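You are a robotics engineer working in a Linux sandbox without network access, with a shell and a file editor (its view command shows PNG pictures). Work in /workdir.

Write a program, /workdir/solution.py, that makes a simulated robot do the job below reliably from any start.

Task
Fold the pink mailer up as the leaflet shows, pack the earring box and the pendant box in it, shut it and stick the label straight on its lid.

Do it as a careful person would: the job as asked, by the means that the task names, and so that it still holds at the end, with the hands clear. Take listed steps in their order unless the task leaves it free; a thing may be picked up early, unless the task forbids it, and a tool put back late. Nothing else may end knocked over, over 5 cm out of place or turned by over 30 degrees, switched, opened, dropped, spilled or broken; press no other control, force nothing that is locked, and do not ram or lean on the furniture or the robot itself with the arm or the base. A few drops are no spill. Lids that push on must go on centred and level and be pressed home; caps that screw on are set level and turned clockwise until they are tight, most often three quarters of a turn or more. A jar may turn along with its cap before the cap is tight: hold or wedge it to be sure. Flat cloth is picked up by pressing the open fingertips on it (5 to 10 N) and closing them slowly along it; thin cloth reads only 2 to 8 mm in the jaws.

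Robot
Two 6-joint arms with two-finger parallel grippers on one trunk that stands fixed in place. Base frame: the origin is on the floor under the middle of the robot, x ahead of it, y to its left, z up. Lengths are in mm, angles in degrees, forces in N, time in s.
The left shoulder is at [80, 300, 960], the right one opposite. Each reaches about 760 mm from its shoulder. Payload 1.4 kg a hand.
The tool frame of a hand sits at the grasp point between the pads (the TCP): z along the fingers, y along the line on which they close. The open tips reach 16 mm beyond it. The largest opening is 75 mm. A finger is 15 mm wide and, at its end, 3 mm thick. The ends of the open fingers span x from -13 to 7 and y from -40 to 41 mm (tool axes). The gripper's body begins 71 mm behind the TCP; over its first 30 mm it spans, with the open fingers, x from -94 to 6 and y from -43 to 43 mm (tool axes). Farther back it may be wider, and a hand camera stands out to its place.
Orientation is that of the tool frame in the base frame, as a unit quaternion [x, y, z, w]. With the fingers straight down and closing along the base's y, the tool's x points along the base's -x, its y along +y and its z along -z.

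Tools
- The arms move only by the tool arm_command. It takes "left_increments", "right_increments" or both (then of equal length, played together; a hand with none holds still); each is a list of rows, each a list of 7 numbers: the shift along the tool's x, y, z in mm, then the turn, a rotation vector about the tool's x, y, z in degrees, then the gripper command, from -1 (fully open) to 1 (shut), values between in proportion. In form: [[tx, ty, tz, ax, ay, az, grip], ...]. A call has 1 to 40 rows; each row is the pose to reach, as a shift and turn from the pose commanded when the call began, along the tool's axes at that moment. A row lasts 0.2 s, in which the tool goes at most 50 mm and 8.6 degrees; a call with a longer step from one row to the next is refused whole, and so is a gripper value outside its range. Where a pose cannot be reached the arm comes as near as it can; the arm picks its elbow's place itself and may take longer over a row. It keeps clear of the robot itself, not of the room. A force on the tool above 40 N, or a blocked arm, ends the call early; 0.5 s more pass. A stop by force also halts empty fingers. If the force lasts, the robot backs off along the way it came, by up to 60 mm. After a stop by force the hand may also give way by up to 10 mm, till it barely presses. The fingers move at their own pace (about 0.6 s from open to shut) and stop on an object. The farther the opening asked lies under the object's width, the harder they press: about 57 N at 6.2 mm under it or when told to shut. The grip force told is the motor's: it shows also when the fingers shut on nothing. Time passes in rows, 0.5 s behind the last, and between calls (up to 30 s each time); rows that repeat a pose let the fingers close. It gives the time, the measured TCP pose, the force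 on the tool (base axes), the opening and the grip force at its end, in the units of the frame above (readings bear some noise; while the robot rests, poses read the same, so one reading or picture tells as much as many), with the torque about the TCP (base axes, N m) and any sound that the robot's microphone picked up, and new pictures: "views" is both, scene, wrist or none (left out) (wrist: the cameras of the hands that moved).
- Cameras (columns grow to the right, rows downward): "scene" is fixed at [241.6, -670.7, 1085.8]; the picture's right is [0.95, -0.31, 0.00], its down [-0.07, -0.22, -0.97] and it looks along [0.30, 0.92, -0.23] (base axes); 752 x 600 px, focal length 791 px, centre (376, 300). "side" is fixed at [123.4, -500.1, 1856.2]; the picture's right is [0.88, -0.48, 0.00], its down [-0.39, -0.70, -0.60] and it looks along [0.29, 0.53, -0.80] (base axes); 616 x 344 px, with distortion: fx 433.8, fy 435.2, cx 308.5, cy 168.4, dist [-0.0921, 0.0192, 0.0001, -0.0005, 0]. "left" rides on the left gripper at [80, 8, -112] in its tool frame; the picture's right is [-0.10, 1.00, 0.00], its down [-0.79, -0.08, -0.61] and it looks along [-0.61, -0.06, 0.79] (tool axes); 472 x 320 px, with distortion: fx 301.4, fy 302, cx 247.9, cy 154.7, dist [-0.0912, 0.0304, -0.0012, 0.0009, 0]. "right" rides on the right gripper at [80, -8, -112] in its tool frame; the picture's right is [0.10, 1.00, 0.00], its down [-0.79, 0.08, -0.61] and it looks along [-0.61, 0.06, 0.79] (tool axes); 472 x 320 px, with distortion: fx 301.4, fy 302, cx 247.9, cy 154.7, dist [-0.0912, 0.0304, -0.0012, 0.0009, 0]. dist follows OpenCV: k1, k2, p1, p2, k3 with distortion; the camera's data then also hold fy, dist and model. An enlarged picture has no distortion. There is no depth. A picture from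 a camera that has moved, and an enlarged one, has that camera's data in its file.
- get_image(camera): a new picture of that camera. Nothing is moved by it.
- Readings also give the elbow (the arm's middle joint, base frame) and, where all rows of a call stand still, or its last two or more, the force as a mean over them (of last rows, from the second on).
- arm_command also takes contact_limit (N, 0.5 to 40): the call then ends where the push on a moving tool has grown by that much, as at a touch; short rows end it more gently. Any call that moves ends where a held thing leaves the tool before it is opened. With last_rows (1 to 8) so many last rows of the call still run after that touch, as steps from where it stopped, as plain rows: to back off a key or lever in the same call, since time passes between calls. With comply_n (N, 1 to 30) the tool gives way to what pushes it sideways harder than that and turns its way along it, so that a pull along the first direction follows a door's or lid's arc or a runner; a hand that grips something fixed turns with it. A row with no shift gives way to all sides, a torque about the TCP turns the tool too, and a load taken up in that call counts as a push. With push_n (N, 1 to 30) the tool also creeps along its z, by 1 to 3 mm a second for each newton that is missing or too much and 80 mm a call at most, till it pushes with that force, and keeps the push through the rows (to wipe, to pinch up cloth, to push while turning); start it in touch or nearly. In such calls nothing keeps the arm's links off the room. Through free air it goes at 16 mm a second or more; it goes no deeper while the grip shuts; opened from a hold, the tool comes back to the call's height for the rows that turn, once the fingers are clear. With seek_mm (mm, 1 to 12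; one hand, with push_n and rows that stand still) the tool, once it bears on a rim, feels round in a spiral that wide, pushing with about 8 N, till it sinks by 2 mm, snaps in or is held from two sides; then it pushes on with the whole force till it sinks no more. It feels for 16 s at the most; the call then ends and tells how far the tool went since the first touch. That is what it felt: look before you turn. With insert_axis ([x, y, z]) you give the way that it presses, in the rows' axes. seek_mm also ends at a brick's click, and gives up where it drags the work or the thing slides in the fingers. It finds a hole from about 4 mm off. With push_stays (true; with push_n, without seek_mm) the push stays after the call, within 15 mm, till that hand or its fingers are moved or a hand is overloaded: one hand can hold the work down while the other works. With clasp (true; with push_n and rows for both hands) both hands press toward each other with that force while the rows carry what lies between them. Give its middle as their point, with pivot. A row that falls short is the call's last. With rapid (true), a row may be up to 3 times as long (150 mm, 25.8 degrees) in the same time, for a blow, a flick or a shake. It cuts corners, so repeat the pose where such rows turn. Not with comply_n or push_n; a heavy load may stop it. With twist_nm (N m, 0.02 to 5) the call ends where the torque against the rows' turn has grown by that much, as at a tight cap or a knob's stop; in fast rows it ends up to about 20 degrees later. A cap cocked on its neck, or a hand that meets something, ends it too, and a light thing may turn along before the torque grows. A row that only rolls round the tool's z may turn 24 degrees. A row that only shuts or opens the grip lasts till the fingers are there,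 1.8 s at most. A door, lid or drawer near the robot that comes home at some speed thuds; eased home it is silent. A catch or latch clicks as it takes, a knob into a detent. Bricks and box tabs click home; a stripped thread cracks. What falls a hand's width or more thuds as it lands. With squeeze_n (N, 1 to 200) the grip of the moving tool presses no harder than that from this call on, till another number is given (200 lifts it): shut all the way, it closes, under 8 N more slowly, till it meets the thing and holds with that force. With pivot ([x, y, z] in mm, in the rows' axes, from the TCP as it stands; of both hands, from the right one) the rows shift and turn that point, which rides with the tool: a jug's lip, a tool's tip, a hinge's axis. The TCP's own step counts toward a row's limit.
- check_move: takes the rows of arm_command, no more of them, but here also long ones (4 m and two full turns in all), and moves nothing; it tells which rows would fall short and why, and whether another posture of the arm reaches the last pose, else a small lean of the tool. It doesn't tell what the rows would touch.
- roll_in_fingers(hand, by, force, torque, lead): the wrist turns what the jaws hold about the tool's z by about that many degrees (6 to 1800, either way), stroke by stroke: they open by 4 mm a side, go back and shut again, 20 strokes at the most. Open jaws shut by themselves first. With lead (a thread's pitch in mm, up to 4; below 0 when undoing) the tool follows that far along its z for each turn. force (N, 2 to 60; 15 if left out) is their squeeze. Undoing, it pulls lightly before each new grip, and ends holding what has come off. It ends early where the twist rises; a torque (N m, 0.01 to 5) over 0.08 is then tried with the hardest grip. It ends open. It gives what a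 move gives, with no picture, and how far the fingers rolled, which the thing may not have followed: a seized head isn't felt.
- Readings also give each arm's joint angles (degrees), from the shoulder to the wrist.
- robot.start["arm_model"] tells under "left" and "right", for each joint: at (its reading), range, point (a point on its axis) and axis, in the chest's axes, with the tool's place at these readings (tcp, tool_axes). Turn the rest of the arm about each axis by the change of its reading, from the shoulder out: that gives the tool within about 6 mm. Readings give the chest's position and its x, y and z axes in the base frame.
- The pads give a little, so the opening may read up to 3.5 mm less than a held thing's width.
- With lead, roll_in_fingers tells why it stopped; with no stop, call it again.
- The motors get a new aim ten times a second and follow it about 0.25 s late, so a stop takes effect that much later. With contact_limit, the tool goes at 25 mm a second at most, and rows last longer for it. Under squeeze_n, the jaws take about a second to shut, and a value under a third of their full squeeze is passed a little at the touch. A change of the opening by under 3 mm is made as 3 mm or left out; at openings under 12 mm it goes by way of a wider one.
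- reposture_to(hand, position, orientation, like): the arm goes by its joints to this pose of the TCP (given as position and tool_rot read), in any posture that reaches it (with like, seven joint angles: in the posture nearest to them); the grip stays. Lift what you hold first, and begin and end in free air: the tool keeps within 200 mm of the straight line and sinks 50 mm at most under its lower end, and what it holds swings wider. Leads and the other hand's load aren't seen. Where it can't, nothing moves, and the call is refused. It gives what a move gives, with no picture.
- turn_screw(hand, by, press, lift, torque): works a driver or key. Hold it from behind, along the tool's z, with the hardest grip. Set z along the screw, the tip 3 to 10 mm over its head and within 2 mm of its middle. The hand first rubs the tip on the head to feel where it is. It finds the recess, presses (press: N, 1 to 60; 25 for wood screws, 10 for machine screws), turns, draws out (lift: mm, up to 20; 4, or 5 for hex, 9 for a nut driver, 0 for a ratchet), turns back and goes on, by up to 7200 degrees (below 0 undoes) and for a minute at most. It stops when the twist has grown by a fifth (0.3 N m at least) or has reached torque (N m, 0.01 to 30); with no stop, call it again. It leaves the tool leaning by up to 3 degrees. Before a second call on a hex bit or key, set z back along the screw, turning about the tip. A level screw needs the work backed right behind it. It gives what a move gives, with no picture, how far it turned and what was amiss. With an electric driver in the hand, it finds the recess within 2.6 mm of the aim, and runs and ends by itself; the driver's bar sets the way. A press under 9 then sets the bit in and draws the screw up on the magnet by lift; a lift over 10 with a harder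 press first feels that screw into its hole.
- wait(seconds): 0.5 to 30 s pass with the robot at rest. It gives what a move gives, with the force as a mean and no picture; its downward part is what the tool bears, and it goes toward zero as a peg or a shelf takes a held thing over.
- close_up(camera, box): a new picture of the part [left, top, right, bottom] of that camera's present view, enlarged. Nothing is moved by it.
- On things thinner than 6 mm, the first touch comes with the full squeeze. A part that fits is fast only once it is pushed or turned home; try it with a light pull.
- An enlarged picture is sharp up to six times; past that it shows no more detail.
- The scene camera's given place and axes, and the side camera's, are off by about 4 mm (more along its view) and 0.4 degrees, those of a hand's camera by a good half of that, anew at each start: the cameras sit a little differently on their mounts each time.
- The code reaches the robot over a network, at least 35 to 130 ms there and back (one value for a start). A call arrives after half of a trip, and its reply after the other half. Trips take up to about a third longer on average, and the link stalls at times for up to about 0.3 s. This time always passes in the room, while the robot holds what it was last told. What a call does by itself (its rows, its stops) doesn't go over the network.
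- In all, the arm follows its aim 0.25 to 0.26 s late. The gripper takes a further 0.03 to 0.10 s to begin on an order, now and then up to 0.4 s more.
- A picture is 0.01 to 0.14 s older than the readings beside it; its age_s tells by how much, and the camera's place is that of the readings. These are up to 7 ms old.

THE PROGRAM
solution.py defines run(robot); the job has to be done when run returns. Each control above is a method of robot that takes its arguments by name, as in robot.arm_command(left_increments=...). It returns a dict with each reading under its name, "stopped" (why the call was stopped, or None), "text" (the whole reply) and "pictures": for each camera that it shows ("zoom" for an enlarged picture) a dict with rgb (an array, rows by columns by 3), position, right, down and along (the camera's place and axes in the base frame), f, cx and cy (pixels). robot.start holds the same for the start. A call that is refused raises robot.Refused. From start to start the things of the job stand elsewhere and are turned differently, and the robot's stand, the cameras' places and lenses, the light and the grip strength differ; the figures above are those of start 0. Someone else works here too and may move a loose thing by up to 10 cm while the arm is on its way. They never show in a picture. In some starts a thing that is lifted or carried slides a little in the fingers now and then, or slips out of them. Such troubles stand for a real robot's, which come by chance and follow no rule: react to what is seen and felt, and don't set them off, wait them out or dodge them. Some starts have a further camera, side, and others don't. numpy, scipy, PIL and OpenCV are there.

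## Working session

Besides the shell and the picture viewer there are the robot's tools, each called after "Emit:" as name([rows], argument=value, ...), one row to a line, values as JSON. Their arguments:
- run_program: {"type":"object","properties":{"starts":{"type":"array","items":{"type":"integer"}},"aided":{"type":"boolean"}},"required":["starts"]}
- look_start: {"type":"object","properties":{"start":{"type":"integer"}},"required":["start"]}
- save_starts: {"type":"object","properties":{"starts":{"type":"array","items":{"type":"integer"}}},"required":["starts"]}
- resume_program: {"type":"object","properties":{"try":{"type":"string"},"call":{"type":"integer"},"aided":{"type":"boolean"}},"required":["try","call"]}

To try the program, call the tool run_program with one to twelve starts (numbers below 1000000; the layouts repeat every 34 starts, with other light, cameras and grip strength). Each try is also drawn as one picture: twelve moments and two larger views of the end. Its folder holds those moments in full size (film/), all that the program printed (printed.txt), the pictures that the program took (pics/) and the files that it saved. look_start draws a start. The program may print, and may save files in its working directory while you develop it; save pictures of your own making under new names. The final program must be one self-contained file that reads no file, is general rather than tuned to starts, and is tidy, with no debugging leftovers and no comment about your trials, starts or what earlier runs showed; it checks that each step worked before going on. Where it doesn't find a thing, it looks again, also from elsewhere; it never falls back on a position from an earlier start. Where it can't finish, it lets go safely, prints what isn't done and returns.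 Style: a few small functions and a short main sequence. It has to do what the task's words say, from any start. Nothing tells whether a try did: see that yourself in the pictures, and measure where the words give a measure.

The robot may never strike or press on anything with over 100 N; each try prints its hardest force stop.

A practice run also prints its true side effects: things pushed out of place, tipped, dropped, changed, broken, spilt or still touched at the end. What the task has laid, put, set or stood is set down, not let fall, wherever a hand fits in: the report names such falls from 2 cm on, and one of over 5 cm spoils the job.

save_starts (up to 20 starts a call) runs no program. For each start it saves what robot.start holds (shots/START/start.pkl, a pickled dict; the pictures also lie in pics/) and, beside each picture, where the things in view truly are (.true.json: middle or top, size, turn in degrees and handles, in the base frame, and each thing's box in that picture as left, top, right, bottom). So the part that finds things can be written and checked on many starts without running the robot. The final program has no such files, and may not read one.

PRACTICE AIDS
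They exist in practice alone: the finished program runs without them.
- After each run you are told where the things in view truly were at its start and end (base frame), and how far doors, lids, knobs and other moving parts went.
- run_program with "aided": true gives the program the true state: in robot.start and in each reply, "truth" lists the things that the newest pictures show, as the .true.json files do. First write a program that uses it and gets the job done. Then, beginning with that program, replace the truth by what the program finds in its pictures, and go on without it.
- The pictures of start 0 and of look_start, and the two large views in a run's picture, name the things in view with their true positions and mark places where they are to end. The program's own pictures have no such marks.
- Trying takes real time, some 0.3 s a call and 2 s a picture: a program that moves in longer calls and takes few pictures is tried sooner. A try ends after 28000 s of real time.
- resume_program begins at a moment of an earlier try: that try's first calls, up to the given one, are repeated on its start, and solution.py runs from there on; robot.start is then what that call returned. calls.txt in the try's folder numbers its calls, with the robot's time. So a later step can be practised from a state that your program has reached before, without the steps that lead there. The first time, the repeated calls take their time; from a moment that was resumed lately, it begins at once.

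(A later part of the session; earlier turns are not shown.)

```bash
cd /workdir && cat src/e_job.py
```

```text
WIDE_VIEWS = [((380, 270, 250), (75, 0, 0)), ((330, 400, 260), (80, 8, 0)), ((130, 400, 260), (100, 10, 0)), ((150, 270, 200), (100, -8, 0))]
NEAR_VIEWS = [((100, -100, 110), (130, 5, 70)), ((140, -140, 130), (120, 45, 85)), ((60, -260, 180), (145, 35, 80)),
              ((130, -120, 160), (75, -5, -25)), ((150, -50, 120), (170, 5, 20)), ((300, -170, 120), (190, 45, 70)),
              ((290, -10, 110), (170, 30, -15)), ((190, -50, 110), (110, 45, -70)), ((150, 40, 110), (140, 45, -75)),
              ((130, 30, 170), (135, 15, -85)), ((150, -130, 110), (100, 20, 0))]
ROOM_FRAME = lying(0, 0, -90)
SIDES = [(1,), (-1,)]
UNMOVED = np.eye(4)[None]
TRIES = 8


@dataclass(eq=False)
class Step:
    """An action on the mailer, the variants of its arguments, what has to be fetched for it and how else than by its creases it is checked."""
    name: str
    action: callable
    variants: list
    fetch: callable = None
    check: callable = None
    in_place: bool = False
    needs: callable = any
    begun: bool = False


class Job:
    def __init__(self, robot):
        self.body = Body(robot)
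        self.cameras = [Camera(arm.name, arm) for arm in self.body.arms] + [Camera('scene')]
        self.mailer = Thing('pink mailer', 'pink')
        self.boxes = [Thing('pendant box', 'purple', (48, 75, 18)), Thing('earring box', 'black', (50, 50, 18))]
        self.label = Thing('label', 'white', (60, 80, 0), 62)
        self.folds = {}
        self.room = self.stand = self.grasp = None

    def pictures(self, cameras):
        return [View(camera, self.body.robot.get_image(camera=camera.name)['pictures'][camera.name]) for camera in cameras]

    def tour(self, frame=ROOM_FRAME, stops=WIDE_VIEWS):
        views = []
        for point, angles in stops:
            self.body.together(frame, point, pointing(*angles))
            views += self.pictures(self.cameras[:2] if views else self.cameras)
        return views

    def survey(self):
        """Finds the things and the free table, and measures the arms' errors against the flat blank."""
        views = self.tour()
        for camera in self.cameras:
            learn_camera(camera, views)
        self.mailer.spot(views)
        views += self.tour(lying(*np.clip(apply(self.mailer.frame, 50 * Y)[:2], (410, -50), (480, 50)), -90), NEAR_VIEWS)
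        self.mailer.frame, explained = calibrate(views, self.mailer.frame)
        for arm in self.body.arms:
            arm.start_afresh(0)
        if explained < 0.75:
            raise Mishap('the views of the mailer do not agree')
        for thing in self.boxes + [self.label]:
            thing.spot(views)
            if not thing.fit([view for view in views if view.camera is self.cameras[thing is self.label]]):
                raise Mishap(f'the {thing.name} is not clear to see')
        self.room, self.stand = Room(views, self.mailer, self.boxes, self.label), self.label.frame

    def look(self):
        """Parks the hands and finds the mailer anew, with the creases that were last worked on."""
        for arm in self.body.arms:
            self.body.park(arm, self.mailer.frame)
        if not (self.mailer.follow(self.pictures(self.cameras), self.folds) or self.mailer.follow(self.tour(), self.folds)):
            raise Mishap('the mailer is not clear to see')
        self.folds = {}
        compare(self)

    def stand_aside(self, arm):
        self.body.hop(arm, way(own(ROOM_FRAME, arm), (430, 300, 200), pointing(90, 15)))

    def view_from(self, arm, waypoint):
        self.body.hop(arm, waypoint)
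        return self.pictures([camera for camera in self.cameras if camera.arm is arm])

    def view_of(self, thing, arm, aside=-70):
        """A hand's picture of a thing from above, with the fingers beside it."""
        x, y = thing.frame[:2, 3] - arm.points[0, :2]
        reach = np.clip(np.hypot(x, y) - 45, 230, 480)
        height = 80 + thing.height + 0.7 * max(0, np.hypot(x, y) - 515)
        frame = lying(*arm.points[0, :2], np.degrees(np.arctan2(y, x)))
        return self.view_from(arm, way(frame, (reach, aside * arm.side, height), pointing(0, (reach - 230) / 11)))

    def look_at(self, thing, arm):
        """Finds a thing anew with a hand's camera. If it is gone, it is first sought from all round."""
        for attempt, aside in enumerate((-70, -70, 70)):
            if attempt:
                thing.spot(self.tour())
            if thing.follow(self.view_of(thing, arm, aside)):
                return
        raise Mishap(f'the {thing.name} is not clear to see')

    def easiest(self, action, variants):
        """The least strain of an action at a fixed place, and the first variant of its arguments that has about that."""
        strains = np.array([self.room.strain(Rehearsal(self.body, action, *variant), UNMOVED)[0] for variant in variants])
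        return strains.min(), variants[np.argmax(strains < strains.min() + 0.14)]

    def has(self, folds):
        return all(self.mailer.angles.get(crease, 0) >= angle for crease, angle in folds.items() if angle > 0)

    def open_variants(self, step):
        """The variants of a step that are still to do, each with its rehearsal."""
        rehearsals = [(variant, Rehearsal(self.body, step.action, ORIGIN, *variant)) for variant in step.variants]
        done = [not step.check and self.has(rehearsal.result) for _, rehearsal in rehearsals]
        return [] if step.needs(done) else [pair for pair, is_done in zip(rehearsals, done) if not is_done]

    def strain(self, steps, places):
        moves = motions(places)
        return self.room.crowding(self.mailer, moves) + sum(
            np.min([self.room.strain(rehearsal, moves) for _, rehearsal in self.open_variants(step)] or [0], 0) for step in steps)

    def make_room(self, steps):
        """Slides the mailer, if the first steps are awkward where it lies, to where as many as possible are easy."""
        due = steps[:1] + list(takewhile(lambda step: step.in_place, steps[1:]))
        for _ in range(5):
            here = self.strain(due, [place_of(self.mailer.frame)])[0]
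            if here < 0.25:
                return
            routes = Routes(self.body, self.room, self.mailer)
            strains = self.strain(due, routes.places[routes.goals]) if len(routes.goals) else np.array([here])
            note(f'room here {here:.2f} best {strains.min():.2f} of {len(strains)}')
            if strains.min() > here - 0.15:
                return
            goals = routes.goals[strains < strains.min() + 0.05]
            for step in steps[len(due):]:
                easy = self.strain([step], routes.places[goals]) < 0.1
                if not easy.any():
                    break
                goals = goals[easy]
            self.slide(*routes.first_leg(goals[routes.costs[goals].argmin()]))

    def slide(self, handle, places):
        (arm, other), moves = self.body.pair(handle[0]), motions(places)
        note(f'slide {arm.name} {places[0].round()} {places[-1].round()}')
        self.stand_aside(other)
        pinch(self.body, arm, handle[1].carried(moves[0]))
        for part in np.array_split(moves, len(moves) // 4 + 1):
            self.body.go(arm, *(handle[1].backed(1.5).carried(move, opening=0, speed=10) for move in part))
            self.mailer.frame = part[-1] @ ORIGIN
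            self.body.feel(arm, *CARD_WIDTHS)
        let_go(self.body, arm)
        self.body.park(arm, self.mailer.frame)
        self.look()

    def do(self, steps):
        """Does the first of the steps, unless it is done already, and checks it. A fold that breaks off counts as half done at most."""
        step = steps[0]
        if self.is_done(step):
            return
        if handles(self.mailer) and not step.in_place:
            self.make_room(steps)
        variants = [(self.mailer.frame, *variant) for variant, _ in self.open_variants(step)]
        strain, arguments = self.easiest(step.action, variants)
        note(f'{step.name} {strain:.2f} {[a for a in arguments if np.ndim(a) == 0]}')
        if strain > 1.5:
            raise Mishap('there is no room for it')
        if step.fetch:
            step.fetch(arguments[-1])
        folds = Rehearsal(self.body, step.action, *arguments).result or {}
        step.begun, step.variants = True, step.variants[1:] + step.variants[:1]
        self.folds = {crease: angle / 2 for crease, angle in folds.items()}
        step.action(self.body, *arguments)
        self.folds = folds
        if not step.in_place:
            self.look()
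        if not self.is_done(step):
            raise Mishap('the pictures do not show it done')

    def is_done(self, step):
        return step.begun and step.check() if step.check else not self.open_variants(step)

    def best_grasp(self, box, axes=((PACKING, 0),)):
        self.room.furnish([other for other in self.boxes if other is not box])
        turns = range(0, 360, 90 if box.size[0] == box.size[1] else 180)
        return self.easiest(pick_box, [(box.frame @ pose(R=turn(Z, yaw + skew)), R) for R, skew in axes for yaw in turns])

    def pick(self, *grasp):
        self.grasp = grasp
        pick_box(self.body, *grasp)

    def put_aside(self, box):
        """Sets a box down where it is clear of the blank and can be taken for packing, unless it lies so already."""
        def unfitness(places):
            moves = motions(places)
            clear = np.min([off_blank(blank, moves[:, :3, 3]) for blank in blanks], 0) - max(box.size) / 2
            return self.room.strain(Rehearsal(self.body, pick_box, ORIGIN, PACKING), moves) + self.room.crowding(box, moves) + shortfall(clear, 90)
        middle, work = pose(50 * Y), lying(max(400, self.room.edge + 130), 20, -90)
        blanks = [between(self.mailer.frame @ middle, work @ middle, t) @ inverse(middle) for t in np.linspace(0, 1, 5)]
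        here = unfitness([place_of(self.best_grasp(box)[1][0])])[0]
        if here < 0.3:
            return
        self.look_at(box, self.body.left)
        strain, (source, held) = self.best_grasp(box, [(ahead(pitch, lean), skew) for lean, skew, pitch in sorted(
            product((0, 10, -10), (0, 14, -14, 26, -26), (20, 35, 48)), key=lambda v: abs(v[0]) + abs(v[1]) ** 2 / 24 + v[2] / 9)])
        places = np.array(list(product(range(int(self.room.edge) + 55, 640, 20), range(140, 520, 20), range(-150, -20, 20))))
        costs = unfitness(places) + self.room.strain(Rehearsal(self.body, pick_box, ORIGIN, held), motions(places))
        costs += np.linalg.norm(places[:, :2] - source[:2, 3], axis=1) / 2000 + abs(places[:, 2] - place_of(source)[2]) / 3000
        note(f'aside {box.name} here {here:.2f} grasp {strain:.2f} best {costs.min():.2f} {places[costs.argmin()]}')
        if costs.min() < here:
            self.pick(source, held)
            box.frame = lying(*places[costs.argmin()])
            set_box_down(self.body, box.frame, held)

    def fetch_box(self, box, _):
        self.look_at(box, self.body.left)
        if self.best_grasp(box)[0] > 0.8:
            self.put_aside(box)
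            self.look_at(box, self.body.left)
        self.pick(*self.best_grasp(box)[1])

    def is_packed(self, box):
        views = self.view_from(self.body.left, way(self.mailer.frame, (0, -35, 100), ahead(25)))
        inside = outside(self.mailer.faces[:1], GRID) < -5
        packed = share(views, box.colour, box.size[2])[inside].sum() * CELL ** 2 > 0.25 * box.size[0] * box.size[1]
        note(f'inside {share(views, box.colour, box.size[2])[inside].sum() * CELL ** 2 / box.size[0] / box.size[1]:.2f} black {share(views, "black", 18)[inside].sum() / 100:.2f}')
        self.body.park(self.body.left, self.mailer.frame)
        if packed:
            self.boxes.remove(box)
        self.room.furnish(self.boxes)
        return packed

    def is_shut(self):
        return self.mailer.seen['back'] + self.mailer.seen['lid'] > 170 and self.mailer.seen['tuck'] > 60

    def is_labelled(self):
        place = self.mailer.frame @ LABEL_PLACE
        label = replace(self.label, frame=place, height=LABEL_PLACE[2, 3])
        found = label.fit(self.view_of(label, self.body.right))
        self.body.park(self.body.right, self.mailer.frame)
        note(f'label seen {found} {place_of(inverse(place) @ label.frame).round(1)}')
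        compare(self)
        return found and np.less(apart(place, label.frame), (25, 10)).all()

    def peeling(self, grip):
        self.label.frame = self.label.frame @ pose(R=turn(Z, 180 * (self.label.frame[0, 1] < 0)))
        return self.easiest(peel_label, [(self.label.frame, grip, pitch) for pitch in (60, 66, 52, 45, 36)])

    def fetch_label(self, grip):
        self.look_at(self.label, self.body.right)
        if apart(self.stand, self.label.frame)[0] > 130:
            raise Mishap('the label is neither in its place nor on its stand')
        peel_label(self.body, *self.peeling(grip)[1])
        if self.label.fit(self.pictures(self.cameras[1:2])):
            raise Mishap('the label is still on its stand')

    def label_grips(self):
        grips = [pointing(90 + heading, 90, roll) for heading in (0, -15, 15, -30, 30) for roll in (-90, 90)]
        strains = np.array([self.peeling(grip)[0] for grip in grips])
        return [(grip,) for grip, strain in zip(grips, strains) if strain < strains.min() + 0.15]

    def back_off(self):
        """Puts a box that is in hand back where it was, lets go of any card and takes each hand away unless the other bars it."""
        if self.grasp and self.body.left.at.opening == 0 and BOX_WIDTHS[0] <= self.body.left.width <= BOX_WIDTHS[1]:
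            self.body.hop(self.body.left, on_box(self.grasp[0], 85, self.grasp[1], 0), 100)
            set_box_down(self.body, *self.grasp)
        for arm in self.body.arms:
            with suppress(Mishap):
                let_go(self.body, arm, 30 * (arm.at.point[2] < TABLE + 130), 30, np.clip(arm.width + 12, 30, 75))
                self.stand_aside(arm)

    def insist(self, name, action, *arguments):
        for attempt in range(TRIES):
            try:
                if attempt and action != self.survey:
                    self.back_off()
                    self.look()
                return action(*arguments)
            except Mishap as mishap:
                print(f'{name}: {mishap}')
        raise Mishap(name)


def first_step():
    return Step('crease a back ear', crease_back_ear, [
        (side, pitch, across, facing, heading, *hold) for hold, pitch, heading, facing, across, side
        in product(((36, 42), (104, 49)), (22, 32, 42), (25, -20, 70, -65, 110, -110, -140), (1, -1), (1, -1), (1, -1))])


def plan_steps(job):
    flat_side = -1 if job.has({('back ear', 1): 90}) else 1
    return [Step('stand the front wall up', crease_front_wall, [(flat_side, pitch) for pitch in (15, 23)]),
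            *[Step('fold a front ear in', fold_front_ear, [side]) for side in SIDES],
            Step('crease the other back ear', crease_other_back_ear, [(flat_side,)]),
            Step('stand the back wall up and roll a side wall', raise_back_wall, SIDES[::-1]),
            Step('roll the other side wall', roll_other_wall, list(product((1, -1), (40, 28, 16))), needs=all),
            *[Step(f'pack the {box.name}', put_box_in, [side], partial(job.fetch_box, box), partial(job.is_packed, box))
              for box, side in zip(job.boxes, SIDES)],
            *[Step('fold a lid wing', fold_wing, [side]) for side in SIDES],
            Step('fold the tuck flap', bend_tuck, SIDES[::-1]),
            Step('shut the lid', shut_lid, SIDES, check=job.is_shut),
            Step('stick the label on', stick_label, job.label_grips(), job.fetch_label, job.is_labelled, in_place=True)]


def clear_table(job):
    for box in sorted(job.boxes, key=lambda box: job.best_grasp(box)[0]):
        job.insist(f'put the {box.name} aside', job.put_aside, box)
    job.room.furnish(job.boxes)
    job.look()
    job.insist('crease a back ear', job.do, [first_step()])


def run(robot):
    job = Job(robot)
    try:
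        job.insist('find the mailer, the boxes and the label', job.survey)
        clear_table(job)
        steps = plan_steps(job)
        for k, step in enumerate(steps):
            job.insist(step.name, job.do, steps[k:])
        print('The mailer is folded, packed, shut and labelled.')
    except (Mishap, robot.Refused) as mishap:
        print(f'Not done: {mishap}, nor the steps after that.')
        with suppress(Mishap, robot.Refused):
            job.back_off()
```

```bash
cd /workdir && cat src/a_arm.py
```

```text
import re
from contextlib import suppress
from copy import copy
from dataclasses import dataclass, field, replace
from functools import cached_property, partial
from itertools import product, takewhile

import cv2
import numpy as np
from scipy import ndimage, sparse
from scipy.optimize import least_squares
from scipy.sparse.csgraph import dijkstra
from scipy.spatial import cKDTree
from scipy.spatial.transform import Rotation

HANDS = ('left', 'right')
TABLE = 740.0
X, Y, Z = np.eye(3)
JOINTS = [0, 1, 3, 4, 5, 6]
STIFFNESS = np.array([80, 80, 80, 10, 10, 10.0])
STRAIGHT_ELBOW = 33
WRIST = np.array([-44.05, 0, -166.3])
SHOULDER, UPPER_ARM, FOREARM, WRIST_LINK, WRIST_MOTOR = 40.9 + 20j, 264, 245 + 60j, 74, 74 - 70j
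LAG, LAG_BY_LOAD = np.array([0.35, -0.08, 0.43, 0.6, 0.56, 0.62]), np.array([0, 3.4, 1.45, 3.9, 5.5, 0])
SAG, SAG_BY_LOAD = np.array([0.02, -0.19, 0.09, 0, 0.04, 0.05]), np.array([0, 1, 0.2, 0.6, 3.8, 0])
BACKLASH = np.array([0.19, 0.04, 0.02, 0.1, 0.1, 0.08])
DROOP = np.array([0, 1.2, 1, 4.3, 6, 2])
HAND_MIDDLE = np.array([-30, 0, -90])


class Mishap(Exception):
    """Something did not go as meant."""


def unit(v):
    v = np.asarray(v, float)
    return v / np.linalg.norm(v, axis=-1, keepdims=True)


def turn(axis, degrees):
    return cv2.Rodrigues(np.asarray(axis, float) * np.radians(degrees))[0]


def turn_of(R):
    return Rotation.from_matrix(R[:3, :3]).as_rotvec(degrees=True)


def pose(position=(0, 0, 0), R=np.eye(3)):
    T = np.eye(4)
    T[:3, :3], T[:3, 3] = R, position
    return T


def lying(x, y, yaw, height=0):
    return pose((x, y, TABLE + height), turn(Z, yaw))


def place_of(frame):
    return np.array([*frame[:2, 3], np.degrees(np.arctan2(frame[1, 0], frame[0, 0]))])


def nudge(change):
    return pose(change[:3], turn(change[3:], 1))


def own(frame, arm):
    """The frame with its first axis toward the arm's own side."""
    return frame @ np.diag([arm.side, 1, 1, 1])


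def inverse(T):
    return pose(-T[:3, :3].T @ T[:3, 3], T[:3, :3].T)


def apply(T, points):
    return np.asarray(points, float) @ T[:3, :3].T + T[:3, 3]


def shifted(T, shift):
    return pose(T[:3, 3] + shift, T[:3, :3])


def between(A, B, t):
    return pose(A[:3, 3] * (1 - t) + B[:3, 3] * t, A[:3, :3] @ turn(turn_of(inverse(A) @ B), t))


def apart(A, B):
    return np.linalg.norm(A[:3, 3] - B[:3, 3]), np.linalg.norm(turn_of(inverse(A) @ B))


def pointing(heading, pitch, roll=0):
    """Tool axes with the fingers raised by pitch from straight down toward heading."""
    return turn(Z, heading) @ turn(Y, -pitch) @ np.diag([-1.0, 1, -1]) @ turn(Z, roll)


@dataclass
class Way:
    """A waypoint: the point tip of the tool lies at point and pushes with push. speed is in mm a row, None for brisk."""
    point: np.ndarray
    R: np.ndarray
    opening: float
    tip: np.ndarray
    push: np.ndarray = field(default_factory=lambda: np.zeros(3))
    speed: float = None

    @property
    def tool(self):
        return pose(self.point - self.R @ self.tip, self.R)

    def backed(self, up, back=0):
        """The waypoint so far above this one and back along the fingers, with no push."""
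        return replace(self, point=self.point + up * Z - back * self.R[:, 2], push=np.zeros(3), speed=None)

    def above(self, height):
        return self.backed(max(0, TABLE + height - self.point[2]))

    def carried(self, motion, **changes):
        return replace(self, point=apply(motion, self.point), R=motion[:3, :3] @ self.R, **changes)


def way(frame, point, R, opening=0, finger=0, push=(0, 0, 0), speed=None):
    """A waypoint of a fingertip, given in a frame. In a mirrored frame it is the mirror image."""
    flip = np.sign(np.linalg.det(frame))
    return Way(apply(frame, point), frame[:3, :3] @ R @ np.diag([1, flip, 1]), opening,
               np.array([6.5, flip * finger * opening / 2, 16]), frame[:3, :3] @ push, speed)


class Arm:
    """One arm's kinematics, with the errors of its joints' zeros (offsets) and of its mounting (base)."""

    def __init__(self, name, start):
        model, chest = start['arm_model'][name], np.array(start['chest position'])
        self.name = name
        self.side = 1 if name == 'right' else -1
        self.zero = np.array(model['at'])[JOINTS]
        self.points = np.array(model['point'])[JOINTS] + chest
        self.axes = unit(np.array(model['axis'])[JOINTS])
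        self.low, self.high = np.array(model['range'])[JOINTS].T
        self.low[2] = STRAIGHT_ELBOW
        self.tool = pose(np.array(model['tcp']) + chest, Rotation.from_matrix(np.transpose(model['tool_axes'])).as_matrix())
        self.offsets, self.base = np.zeros(6), np.eye(4)
        self.read(start)
        self.aim, self.trend = self.joints, np.zeros(6)
        self.start_afresh(min(75.0, self.width))

    def read(self, reply):
        self.joints = np.array(reply[self.name + '_joint angles'])[JOINTS]
        self.width = reply[self.name + '_width']

    def start_afresh(self, opening):
        self.goal = self.links + self.offsets
        self.at = Way(self.pose[:3, 3], self.pose[:3, :3], opening, np.zeros(3))

    def load(self, joints):
        """The lever of the hand's weight about each joint, in metres."""
        T, points, axes = self.chain(joints)
        return -np.cross(axes, apply(T, HAND_MIDDLE) - points)[:, 2] / 1000

    @property
    def links(self):
        """The joint angles as read, with what the gears give."""
        return self.joints + DROOP * self.load(self.joints) + BACKLASH * np.tanh(5 * (self.joints - self.aim))

    @property
    def pose(self):
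        return self.forward(self.links + self.offsets)

    @property
    def fingertip(self):
        return apply(self.pose, self.at.tip)

    def chain(self, joints):
        R, t, points, axes = self.base[:3, :3], self.base[:3, 3], np.empty((6, 3)), np.empty((6, 3))
        for i, angle in enumerate(joints - self.zero):
            points[i], axes[i] = R @ self.points[i] + t, R @ self.axes[i]
            R = R @ turn(self.axes[i], angle)
            t = points[i] - R @ self.points[i]
        return pose(t, R) @ self.tool, points, axes

    def forward(self, joints):
        return self.chain(joints)[0]

    def solve(self, tools):
        """The true joint angles for tool poses, and how many degrees they keep from their limits."""
        tools = inverse(self.base) @ tools
        x, y, z = np.moveaxis(tools[..., :3, :] @ (*WRIST, 1) - self.points[0], -1, 0)
        heading = np.arctan2(y, x)
        level = np.moveaxis(tools[..., 0, :3] + 1j * tools[..., 1, :3], -1, 0) * np.exp(-1j * heading)
        pitch = np.arctan2(-level[2].real, -tools[..., 2, 2])
        side, roll = -np.arcsin(level[2].imag), np.arctan2(level[0].imag, level[1].imag)
        span = z + 1j * np.hypot(x, y) - SHOULDER + WRIST_LINK * np.exp(1j * pitch)
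        bend = np.arccos(np.clip((abs(span) ** 2 - UPPER_ARM ** 2 - abs(FOREARM) ** 2) / (2 * UPPER_ARM * abs(FOREARM)), -1, 1))
        shoulder = np.angle(span / (UPPER_ARM + abs(FOREARM) * np.exp(1j * bend)))
        elbow = bend + np.angle(FOREARM)
        joints = np.degrees(np.stack([self.side * heading, shoulder, elbow, pitch - shoulder - elbow + np.pi,
                                      self.side * side + np.pi / 2, self.side * roll], -1))
        return joints, np.minimum(joints - self.offsets - self.low, self.high + self.offsets - joints).min(-1)

    def forearm(self, joints):
        """Points from the elbow to the wrist's motor."""
        heading, shoulder, elbow, wrist = np.exp(1j * np.radians(np.moveaxis(joints[..., None, :4] * (self.side, 1, 1, 1), -1, 0)))
        beyond = FOREARM.conjugate() * np.array([0.4, 0.6, 0.8, 1, 1]) + wrist * WRIST_MOTOR * np.array([0, 0, 0, 0, 1])
        span = SHOULDER + shoulder * (UPPER_ARM + elbow * beyond)
        return apply(self.base, self.points[0] + np.stack([span.imag * heading.real, span.imag * heading.imag, span.real], -1))

    def rows(self, start, end):
        """The rows between two waypoints. The tip goes straight and the hand turns as the joints would."""
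        first, last = self.solve(np.array([start.tool, end.tool]))[0]
        size = max(np.linalg.norm(end.point - apply(start.tool, end.tip)), 0.5 * abs(end.opening - start.opening))
        least = max(apart(start.tool, end.tool)[1] / 4.5, abs(last - first).max() / 8, np.linalg.norm(end.push - start.push) / 2.5)
        if end.speed:
            shares = np.linspace(0, 1, int(max(size / end.speed, least)) + 2)
        else:
            shares = 0.5 - 0.5 * np.cos(np.linspace(0, np.pi, int(max(0.9 * np.sqrt(size), size / 23, least)) + 2))
        return [Way(start.point + t * (end.point - start.point), self.forward(first + t * (last - first))[:3, :3],
                    start.opening + t * (end.opening - start.opening), start.tip + t * (end.tip - start.tip),
                    start.push + t * (end.push - start.push)) for t in shares[1:-1]] + [end]

    def aim_for(self, joints, row):
        """The joint command that takes the soft, sticky arm to the true angles joints with the row's push."""
        self.trend = np.clip(self.trend + (joints - self.goal) / 0.1, -1, 1)
        self.goal, self.at = joints, row
        T, points, axes = self.chain(joints)
        give = np.degrees(np.cross(axes, apply(T, row.tip) - points) @ row.push / 1000 / STIFFNESS)
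        give /= max(1, *np.divide(apart(T, self.forward(joints + give)), (70, 13)))
        load = self.load(joints)
        aim = joints - self.offsets - SAG - (DROOP + SAG_BY_LOAD) * load + (BACKLASH + LAG + LAG_BY_LOAD * abs(load)) * self.trend + give
        return np.r_[np.clip(aim, self.low + 0.5, self.high - 0.5), row.opening]

    def follow(self, ways):
        for end in ways:
            for row in self.rows(self.at, end):
                unreachable(self, row, *self.solve(row.tool))
                yield self.aim_for(self.solve(row.tool)[0], row)


class Body:
    def __init__(self, robot):
        self.robot = robot
        self.left, self.right = self.arms = [Arm(hand, robot.start) for hand in HANDS]
        self.clicked = False

    def hear(self, reply):
        for arm in self.arms:
            arm.read(reply)
        self.clicked |= 'click' in reply.get('heard', '')
        return reply

    def send(self, aims, **options):
        """Plays rows of joint commands and openings, by arm."""
        rows = {arm: [np.r_[arm.aim, aims[arm][0][6]]] for arm in aims}
        for k in range(max(map(len, aims.values()))):
            ends = {arm: (rows[arm][-1], aim[min(k, len(aim) - 1)]) for arm, aim in aims.items()}
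            size = max(max(np.divide(apart(arm.forward(a[:6]), arm.forward(b[:6])), (44, 7.6))) for arm, (a, b) in ends.items())
            for arm in aims:
                rows[arm] += list(np.linspace(*ends[arm], int(size) + 2)[1:])
        for first in range(1, max(map(len, rows.values())), 40):
            call = {}
            for arm in aims:
                part, back = rows[arm][first:first + 40], inverse(arm.forward(arm.aim))
                steps = [(back @ arm.forward(row[:6]), np.clip(1 - row[6] / 37.5, -1, 1)) for row in part]
                call[arm.name + '_increments'] = [np.r_[T[:3, 3], turn_of(T), grip].tolist() for T, grip in steps]
                arm.aim = part[-1][:6]
            reply = self.hear(self.robot.arm_command(**call, **options))
            if reply['stopped']:
                return self.after_stop(reply['stopped'], {arm: rows[arm][first:] for arm in aims}, options)
            if barred := re.search(r'row (\d+): the arm would meet', reply['text']):
                return self.after_halt({arm: rows[arm][first + int(barred[1]) - 2:] for arm in aims})

    def after_stop(self, stop, rows, options):
        """Card that flicks off a finger ends a call just as a lost load does. The move goes on; the fingers' width tells which it was."""
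        note(stop)
        rest = {arm: [np.r_[arm.aim, arm.at.opening]] for arm in self.arms}
        for arm in self.arms:
            arm.aim = arm.joints
        if slip := re.search(r'row (\d+).*held thing', stop):
            return self.send({**rest, **{arm: rows[arm][int(slip[1]) - 1:] for arm in rows}}, **options)
        self.break_off(self.arms, stop)

    def after_halt(self, rest):
        """The robot has halted at the first of these rows to keep clear of itself. That will do if little of the way was left."""
        for arm, rows in rest.items():
            arm.aim = rows[0][:6]
        if any(apart(arm.forward(arm.aim), arm.forward(rows[-1][:6]))[0] > 30 + 70 * arm.at.push.any() for arm, rows in rest.items()):
            self.break_off(rest, 'the arm cannot get there')

    def break_off(self, arms, why):
        for arm in arms:
            arm.trend = np.zeros(6)
            arm.start_afresh(arm.at.opening)
        raise Mishap(why)

    def go(self, arm, *ways, **options):
        self.send({arm: list(arm.follow(ways))}, **options)

    def together(self, frame, point, R):
        """Both arms at once, to mirrored waypoints."""
        self.send({arm: list(arm.follow([way(own(frame, arm), point, R)])) for arm in self.arms})

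    def hop(self, arm, end, height=110):
        """Over everything to a waypoint."""
        self.go(arm, replace(arm.at, push=np.zeros(3)), arm.at.above(height), end.above(height), end)

    def park(self, arm, mailer):
        """To the place beside the mailer from where the hand's camera sees all of it."""
        frame = lying(*np.clip(mailer[:2, 3], (390, -90), (500, 110)), -90)
        self.hop(arm, way(own(frame, arm), (240, -80, 150), pointing(122, 38)))
        if np.linalg.norm(self.lag(arm)) > 8:
            self.restate_aim(arm)

    def restate_aim(self, arm):
        """Rows count from the last command, which is unknown once a row has fallen short."""
        note(f'astray: {self.lag(arm).round(1)}')
        aim = inverse(arm.base) @ arm.forward(arm.aim)
        with suppress(self.robot.Refused):
            self.hear(self.robot.reposture_to(hand=arm.name, position=aim[:3, 3].tolist(), like=np.insert(arm.aim, 2, 0).tolist(),
                                              orientation=Rotation.from_matrix(aim[:3, :3]).as_quat().tolist()))
        note(f'now {self.lag(arm).round(1)}')

    def wait(self, seconds):
        self.hear(self.robot.wait(seconds=seconds))

    def heard_click(self):
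        """Whether a click was heard since this was last asked."""
        clicked, self.clicked = self.clicked, False
        return clicked

    def lag(self, arm):
        return arm.at.point - arm.fingertip

    def feel(self, arm, thinnest, thickest):
        if not thinnest <= arm.width <= thickest:
            raise Mishap(f'the {arm.name} fingers stand {arm.width} mm apart')

    def expect(self, arm, tolerance, otherwise):
        if np.linalg.norm(self.lag(arm)) > tolerance:
            raise Mishap(otherwise)

    def pair(self, side):
        """The arm of a side and the other one."""
        return self.arms[::-side]
```

```bash
cd /workdir && cat src/c_fold.py
```

```text
INNER = 1
FLIP = np.diag([1, -1, 1, 1])
LABEL_PLACE = pose((22, 0, 58))
CARD_WIDTHS, BOX_WIDTHS = (0.3, 9), (43, 53)


def ahead(pitch, lean=0):
    return turn(Y, lean) @ pointing(90, pitch)


def spoke(angle):
    return np.array([np.cos(np.radians(angle)), 0, np.sin(np.radians(angle))])


def press(body, arm, frame, u, v, R, force):
    body.hop(arm, way(frame, (u, v, 12), R))
    body.go(arm, way(frame, (u, v, 1), R, speed=2.5), way(frame, (u, v, 1), R, push=-force * Z, speed=3))


def pinch(body, arm, grip, up=45, back=25):
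    """Takes a standing wall between the fingers and shuts them on it."""
    body.hop(arm, grip.backed(up, back))
    body.go(arm, grip, *[replace(grip, opening=0, speed=4)] * 4)
    body.feel(arm, *CARD_WIDTHS)


def let_go(body, arm, up=55, back=25, opening=32):
    body.go(arm, arm.at.backed(0), *[replace(arm.at.backed(0), opening=opening, speed=4)] * 2)
    body.go(arm, arm.at.backed(up, back), squeeze_n=200)


def pry(body, arm, hinge, radius, pitch):
    """Lifts a flat flap by the friction of a fingertip on its edge and gets under it. The flap lies along the first axis of hinge."""
    R = ahead(pitch, -12)
    body.hop(arm, way(hinge, (radius + 10, 0, 10), R))
    body.go(arm, way(hinge, (radius + 9, 0, 2), R, speed=3), way(hinge, (radius + 8, 0, -1), R, push=-3 * Z, speed=2.5),
            *[way(hinge, (radius - 2, 0, -1), R, push=(-5.5, 0, -3), speed=2)] * 2)
    body.note('edge', hinge, arm)
    body.go(arm, way(hinge, (radius - 2, 0, -1), R, push=(-3.5, 0, -3), speed=2),
            *(way(hinge, radius * spoke(a), ahead(pitch, min(-12, -4 - 0.65 * a)), push=-3.5 * spoke(a) + (a > 3) * spoke(a + 90), speed=3)
              for a in range(3, 40, 9)))
    body.note('pried', hinge, arm)
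    body.expect(arm, 19, 'the ear slipped off the fingertip')
    body.go(arm, way(hinge, (radius + 18) * spoke(33), R, speed=6))
    R = ahead(pitch, 2)
    body.go(arm, way(hinge, (radius + 22) * spoke(25), R), way(hinge, (radius + 14, 0, 8), R),
            way(hinge, (radius + 11, 0, 2), R, speed=2.5), way(hinge, (radius - 2, 0, 2), R, push=-2.5 * X, speed=3))


def slip_under(body, arm, helper, hinge, under, width=162, angle=8, force=3, hold=5):
    """Gets a finger under a flat flap: the other hand rocks the mailer up about its edge, width behind the hinge, and down again."""
    edge, held = hinge @ pose(-width * X), helper.at
    body.hop(arm, under.carried(pose(30 * hinge[:3, 0]), speed=None))
    body.go(helper, held.carried(edge @ pose(R=turn(Y, -angle)) @ inverse(edge), push=-force * Z, speed=3))
    body.go(arm, under)
    body.go(helper, replace(held, push=-hold * Z, speed=3))
    body.note('under', hinge, arm)
    body.feel(helper, *CARD_WIDTHS)


def crease(body, arm, hinge, radius, pitch, seconds, effort, lean=0):
    """From under a flap, turns it right over and presses it flat, so that it springs back to upright. A finger that lags pushes harder."""
    extra = 0.5
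    for angles in np.split(np.linspace(20, 160, 13), (5, 8, 10)):
        body.go(arm, *(way(hinge, radius * spoke(a) - 10 * spoke(max(a, 90)), ahead(pitch, max(lean, a / 8)), speed=4 + a / 40,
                           push=-np.clip(5 - a / 15, 0, 2.5) * spoke(a) + (extra + effort * a / 160) * spoke(a + 90)) for a in angles))
        extra += max(0, body.lag(arm) @ hinge[:3, :3] @ spoke(angles[-1] + 90) - 4) / 10
        body.note('arc %.0f %.1f' % (angles[-1], extra), hinge, arm)
    R = ahead(pitch, 20)
    body.go(arm, way(hinge, (14 - radius, 0, 4), R, push=-6 * Z, speed=3))
    body.note('flat', hinge, arm)
    body.expect(arm, 23, 'the flap did not go over')
    body.wait(seconds)
    body.go(arm, *(way(hinge, (radius - 8) * spoke(a), R, speed=8) for a in (150, 120, 90)), way(hinge, (radius + 10) * spoke(65), R, speed=8))


def pinch_fold(body, arm, hinge, start, pitch):
    """Leads a flap round its upright hinge with one finger and pinches it flat. It turns from the first axis to the second."""
    def at(x, y, opening, speed=8):
        return way(hinge, (x, y, 0), pointing(180, pitch), opening, finger=-1, speed=speed)
    body.hop(arm, at(*start, 0, None))
    body.go(arm, at(32, -21, 0), at(35, 6, 20), at(22, 26, 40), at(2, 33, 46), at(-16, 29, 40))
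    body.go(arm, at(-24, 15, 22), *[at(-26, 0, 0)] * 3)
    body.note('flat %.1f' % arm.width)
    body.go(arm, at(-22, 21, 26), at(-3, 31, 42), at(22, 26, 50))
    body.go(arm, arm.at.above(110))


def on_back_ear(frame, angle, point, R, opening, **more):
    """A grip on a back ear, with the back wall at an angle."""
    return way(frame, np.array([77.5, 51, 1]) + turn(X, angle) @ (0, *point), R, opening, **more)


def on_front_wall(frame):
    return way(frame, (50, -50, 40), pointing(180, 45), 34)


def on_side_wall(frame, pitch):
    return way(frame, (78.4, pitch / 3 - 41, 33), ahead(pitch), 36)


def crease_back_ear(body, mailer, side, pitch, across, facing, heading, v, slant):
    arm, helper = body.pair(side)
    frame = own(mailer, arm) @ np.diag([across, 1, 1, 1])
    hinge = frame @ pose((78.4, 70, 0)) @ np.diag([1, facing, 1, 1])
    press(body, helper, frame, -50, v, pointing(heading, slant), 15)
    pry(body, arm, hinge, 47.1, pitch)
    crease(body, arm, hinge, 47.1, max(pitch, 30), 0.5, 0.7)
    body.park(arm, mailer)
    return {('back ear', side * across): 90}


def crease_other_back_ear(body, mailer, side):
    arm, helper = body.pair(side)
    hinge = own(mailer, arm) @ pose((78.4, 74, 0))
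    pinch(body, helper, on_front_wall(own(mailer, helper)))
    slip_under(body, arm, helper, hinge, way(hinge, (38, 0, 6), ahead(35, 15), speed=6))
    crease(body, arm, hinge, 47.1, 35, 0.5, 0.7)
    body.park(arm, mailer)
    let_go(body, helper)
    return {('back ear', side): 90}


def crease_front_wall(body, mailer, side, pitch):
    """The other hand holds the standing back ear so low and so far forward that its fingertips also keep the floor down."""
    arm, helper = body.pair(side)
    hinge = own(mailer, arm) @ pose((30, -51, 0), turn(Z, -90)) @ FLIP
    grip = way(own(mailer, helper), (77.5, 38 + pitch / 4.5, 1), ahead(pitch), 26, push=-3 * Z, speed=2.5)
    body.hop(helper, grip.backed(10))
    body.go(helper, grip, *[replace(grip, opening=0)] * 4)
    body.note('held %.1f' % helper.width, own(mailer, helper), helper)
    body.feel(helper, *CARD_WIDTHS)
    slip_under(body, arm, helper, hinge, way(hinge, (46, 0, 7), ahead(32, 24), speed=6), 314, 7, 0, 11)
    crease(body, arm, hinge, 57.3, 32, 4, 2.4, 22)
    body.go(arm, arm.at.carried(pose(-50 * hinge[:3, 1] + 25 * Z), speed=None))
    body.park(arm, mailer)
    let_go(body, helper)
    return {'front': 92, ('front ear', 1): -40, ('front ear', -1): -40}


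def fold_front_ear(body, mailer, side):
    arm, helper = body.pair(side)
    pinch(body, helper, on_front_wall(own(mailer, helper)))
    pinch_fold(body, arm, own(mailer, arm) @ pose((78.4, -51, 25)), (14, -44), 45)
    let_go(body, helper)
    return {('front ear', side): 90}


def raise_back_wall(body, mailer, side):
    """Turns the back wall up by one ear and then the other, and locks it with a side wall."""
    first, second = body.pair(side)
    for arm, point, angles, pitch in ((first, (25, 14), (0, 46), 12), (second, (20, 24), (46, 92), -34)):
        frame = own(mailer, arm)
        pinch(body, arm, on_back_ear(frame, angles[0], point, ahead(pitch + angles[0]), 34))
        if arm is second:
            let_go(body, first)
            body.park(first, mailer)
        body.go(arm, *(on_back_ear(frame, a, point, ahead(pitch + a), 0, speed=5) for a in np.linspace(*angles, 5)[1:]))
    body.go(second, on_back_ear(frame, 86, point, ahead(pitch + 86), 0, speed=5))
    body.note('back up')
    return {'back': 88, **roll_side_wall(body, mailer, side)}


def roll_other_wall(body, mailer, side, pitch):
    helper = body.pair(side)[1]
    pinch(body, helper, on_side_wall(own(mailer, helper), pitch))
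    return roll_side_wall(body, mailer, side)


def roll_side_wall(body, mailer, side):
    """With the mailer in the other hand, lifts a side wall, rolls it over the ears and seats its tab until that clicks."""
    arm, helper = body.pair(side)
    hinge = own(mailer, arm) @ pose(80.8 * X)

    def at(u, z, lean, opening, speed=6, **more):
        return way(hinge, (u, -8, z), ahead(30, lean), opening, INNER, speed=speed, **more)
    slip_under(body, arm, helper, hinge, at(111, 8, 22, 0))
    body.go(arm, at(108, 24, 22, 0), at(98, 45, 22, 0), at(84, 67, 22, 0), at(62, 86, 22, 0), at(35, 92, 22, 10), at(13, 89, 22, 25),
            at(-26, 83, 22, 52), at(-43, 62, 20, 55), at(-39, 38, 15, 46))
    body.note('roll')
    body.go(helper, helper.at.backed(0))
    body.go(arm, at(-33, 22, 13, 40), at(-24, 12, 10, 30, 4), at(-24, 12, 10, 30))
    body.heard_click()
    for _ in range(6):
        body.go(arm, at(-6, 14, 4, 9, 3), *[at(-2.4, 14, 4, 0)] * 4)
        body.note('pinched %.1f' % arm.width)
        body.go(arm, *[at(-2.4, 14, 4, 0)] * 3, at(-2.4, 8, 4, 0, 1, push=-6 * Z), squeeze_n=2)
        body.go(arm, *[at(-2.4, 8, 4, 0)] * 3, squeeze_n=200)
        body.note('seated %.1f' % arm.width)
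        body.go(arm, *[at(-22, 12, 10, 30, 4)] * 3)
        if body.heard_click():
            break
    body.go(arm, at(-22, 70, 10, 32))
    body.park(arm, mailer)
    let_go(body, helper)
    return {('wall', side): 90}


def lid_frame(mailer, angle=0):
    """The lid's hinge, with the third axis along the lid and the second out of its outer face."""
    return mailer @ pose((0, 52, 59), turn(X, angle))


def tuck_frame(mailer, lid, angle):
    return lid_frame(mailer, lid) @ pose(99.6 * Z, turn(X, angle))


def fold_wing(body, mailer, side):
    arm, helper = body.pair(side)
    hinge = lid_frame(own(mailer, arm)) @ pose((72.5, 0, 62)) @ FLIP
    body.hop(arm, way(hinge, (90, -25, 0), pointing(180, 55)))
    pinch(body, helper, way(lid_frame(own(mailer, helper)), (42, 0, 83), pointing(180, 53), 60), 5, 95)
    pinch_fold(body, arm, hinge, (70, -25), 55)
    let_go(body, helper, 5, 95)
    return {('wing', side): 90, 'lid': 0}


def bend_tuck(body, mailer, side):
    """Creases the tuck flap and the lid only so far that both keep their spring."""
    arm, helper = body.pair(side)

    def at(lid, angle, back=0, down=0, opening=0):
        grip = way(tuck_frame(own(mailer, arm), lid, angle), (48, 0, 30), pointing(180, 50), opening, speed=5)
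        return replace(grip, push=mailer[:3, :3] @ (0, back, -down))
    body.hop(arm, at(-3, 0, opening=60).backed(5, 60))
    pinch(body, helper, on_front_wall(own(mailer, helper)))
    body.go(helper, replace(helper.at, push=-7 * Z))
    pinch(body, arm, at(-3, 0, opening=60), 5, 60)
    body.go(arm, at(-20, 20, 3.4, 1), at(-32, 55, 3.4, 2), at(-42, 102, 3.3, 3))
    body.note('tuck bent')
    body.go(arm, at(-20, 70, 0.5, 0.5), at(-3, 62, -1), at(14, 54, -1.2), at(-4, 58))
    let_go(body, arm, 0, 50, 24)
    body.park(arm, mailer)
    let_go(body, helper, 30, 50)
    return {'tuck': 50, 'lid': 0}


def shut_lid(body, mailer, side):
    """Shuts the lid with the fingers astride its front crease: one bends the tuck flap, the other leads the lid.

    The other hand first bars the way of a wing, so that the lid cannot run ahead of the flap, and then keeps the mailer from sliding."""
    arm, helper = body.pair(side)

    def astride(front, rear, force, speed=4):
        lean = np.degrees(np.arctan2(*np.subtract(rear, front)[:0:-1]))
        return way(own(mailer, arm), front, turn(X, lean) @ pointing(180, 54), np.linalg.norm(np.subtract(rear, front)), 1, -force * Z, speed)

    def at(lid, angle, on_tuck, on_lid, clear=0, force=3.3, speed=4):
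        return astride(apply(tuck_frame(pose(), lid, angle), (0, 1, on_tuck)), apply(lid_frame(pose(), lid), (0, 1 + clear, on_lid)), force, speed)
    bar = way(lid_frame(own(mailer, helper), 22), (52, -58, 42), pointing(180, 54))
    body.hop(helper, bar.backed(0, 50))
    body.go(helper, bar)
    body.hop(arm, at(-9, 50, 44, 116, 19, 0, None), 205)
    for stage in ((6, 60, 42, 96, 14, 0.8), (16, 76, 39, 82, 8, 1.2), (20, 96, 37, 72, 6, 2.3), (23, 109, 37, 64, 3, 2.8)):
        body.go(arm, at(*stage))
        body.note(stage[:2], tuck_truth(arm), arm)
    hold = way(own(mailer, helper), (55, -51, 43), pointing(180, 54), 26)
    body.go(helper, hold.backed(28), hold, *[replace(hold, opening=0, push=-2 * Z, speed=7)] * 2)
    body.note('held %.1f' % helper.width)
    for stage in ((38, 111, 35, 59), (49, 114, 33, 57)):
        body.go(arm, at(*stage))
        body.note(stage[:2], tuck_truth(arm), arm)
    let_go(body, helper, 10, 80, 14)
    body.go(arm, at(58, 115, 32, 56), at(72, 114, 26, 54))
    body.note((72, 114), tuck_truth(arm), arm)
    body.go(arm, astride((0, -68, 72), (0, -6, 68), 4, 3))
    body.note('tucked')
    body.go(arm, astride((0, -66, 72), (0, -12, 59), 4), astride((0, -45, 63), (0, -30, 59), 5))
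    body.note('shut')
    body.go(arm, arm.at.backed(0), replace(arm.at.backed(12), speed=4))
    let_go(body, arm, 10, 100, 70)
    return {'lid': 93, 'tuck': 85}


def on_box(frame, height, R, opening, **more):
    return way(frame, (0, 2, height + abs(R[2, 1]) * max(opening, 48) / 2), R, opening, **more)


def pick_box(body, frame, R):
    body.hop(body.left, on_box(frame, 35, R, 75), 80)
    body.go(body.left, on_box(frame, 8, R, 75, speed=5), on_box(frame, 3, R, 75, speed=2.5, push=-2 * Z), *[on_box(frame, 3, R, 0, speed=8, push=-Z)] * 3, squeeze_n=25)
    body.note('gripped', frame, body.left)
    body.feel(body.left, *BOX_WIDTHS)
    body.go(body.left, on_box(frame, 42, R, 0, speed=8))
    body.note('box %.1f' % body.left.width)
    body.feel(body.left, *BOX_WIDTHS)


def set_box_down(body, frame, R):
    body.go(body.left, on_box(frame, 42, R, 0, speed=8))
    body.note('box %.1f' % body.left.width)
    body.feel(body.left, *BOX_WIDTHS)
    body.go(body.left, on_box(frame, 4, R, 0, speed=2.5, push=-2 * Z), *[on_box(frame, 4, R, 58, speed=20)] * 4)
    body.go(body.left, body.left.at.above(80), squeeze_n=200)


PACKING = ahead(33)


def put_box_in(body, mailer, side):
    place, R = pose((33 * side, 3, 4), turn(Y, -9 * side)), PACKING
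    body.hop(body.left, on_box(mailer @ pose((-170, -15, 0)) @ place, 85, R, 0), 85)
    body.go(body.left, on_box(mailer @ pose((0, -12, 0)) @ place, 85, R, 0), on_box(mailer @ place, 70, R, 0))
    set_box_down(body, mailer @ place, R)


def on_label(frame, grip, v, z, pitch, opening, **more):
    """The fingers lie in the label's plane with the axes grip, and are then tipped down to a pitch."""
    return way(frame, (9.5 * grip[0, 0], v, z), turn(X, pitch - 90) @ grip, opening, **more)


def peel_label(body, label, grip, pitch):
    """The fingers shut gently, since they bend the label's free end up."""
    arm = body.right
    body.hop(arm, on_label(label, grip, -56, 4, pitch, 28), 100)
    body.go(arm, on_label(label, grip, -25, 1, pitch, 28, speed=5))
    body.go(arm, *[on_label(label, grip, -25, 1, pitch, 0, speed=20)] * 5, squeeze_n=7)
    body.go(arm, *(on_label(label, grip, v, z, pitch, 0, speed=2) for v, z in ((-24, 6), (-24, 10), (-22, 20))))
    body.go(arm, on_label(label, grip, -12, 70, pitch, 0, speed=5), squeeze_n=200)
    body.note('peeled %.1f' % arm.width)


def stick_label(body, mailer, grip):
    """Lays the label on the lid from its far end, and holds it there with the other hand while the fingers draw out."""
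    arm, helper, place = body.right, body.left, mailer @ LABEL_PLACE
    body.hop(arm, on_label(place, grip, -11, 80, 50, 0), 137)
    body.go(arm, on_label(place, grip, -6, 51, 50, 0), on_label(place, grip, -6, 44, 50, 0, speed=2))
    body.go(arm, *(on_label(place, grip, 39 - 63 * spoke(a)[0], 62 * spoke(a)[2], 50 + (45 - a) / 8, 0, speed=3) for a in (35, 25, 15, 5)))
    for v in (30, 12):
        press(body, helper, place, 0, v, pointing(-10, 62), 10)
    body.go(arm, *[on_label(place, grip, -21, 8, 50, 12, speed=4)] * 3)
    body.go(arm, *(on_label(place, grip, v, z, 35, 12, speed=2) for v, z in ((-31, 9), (-65, 9), (-69, 30))))
    body.park(helper, mailer)
    press(body, arm, place, 0, -30, pointing(110, 25), 6)
```

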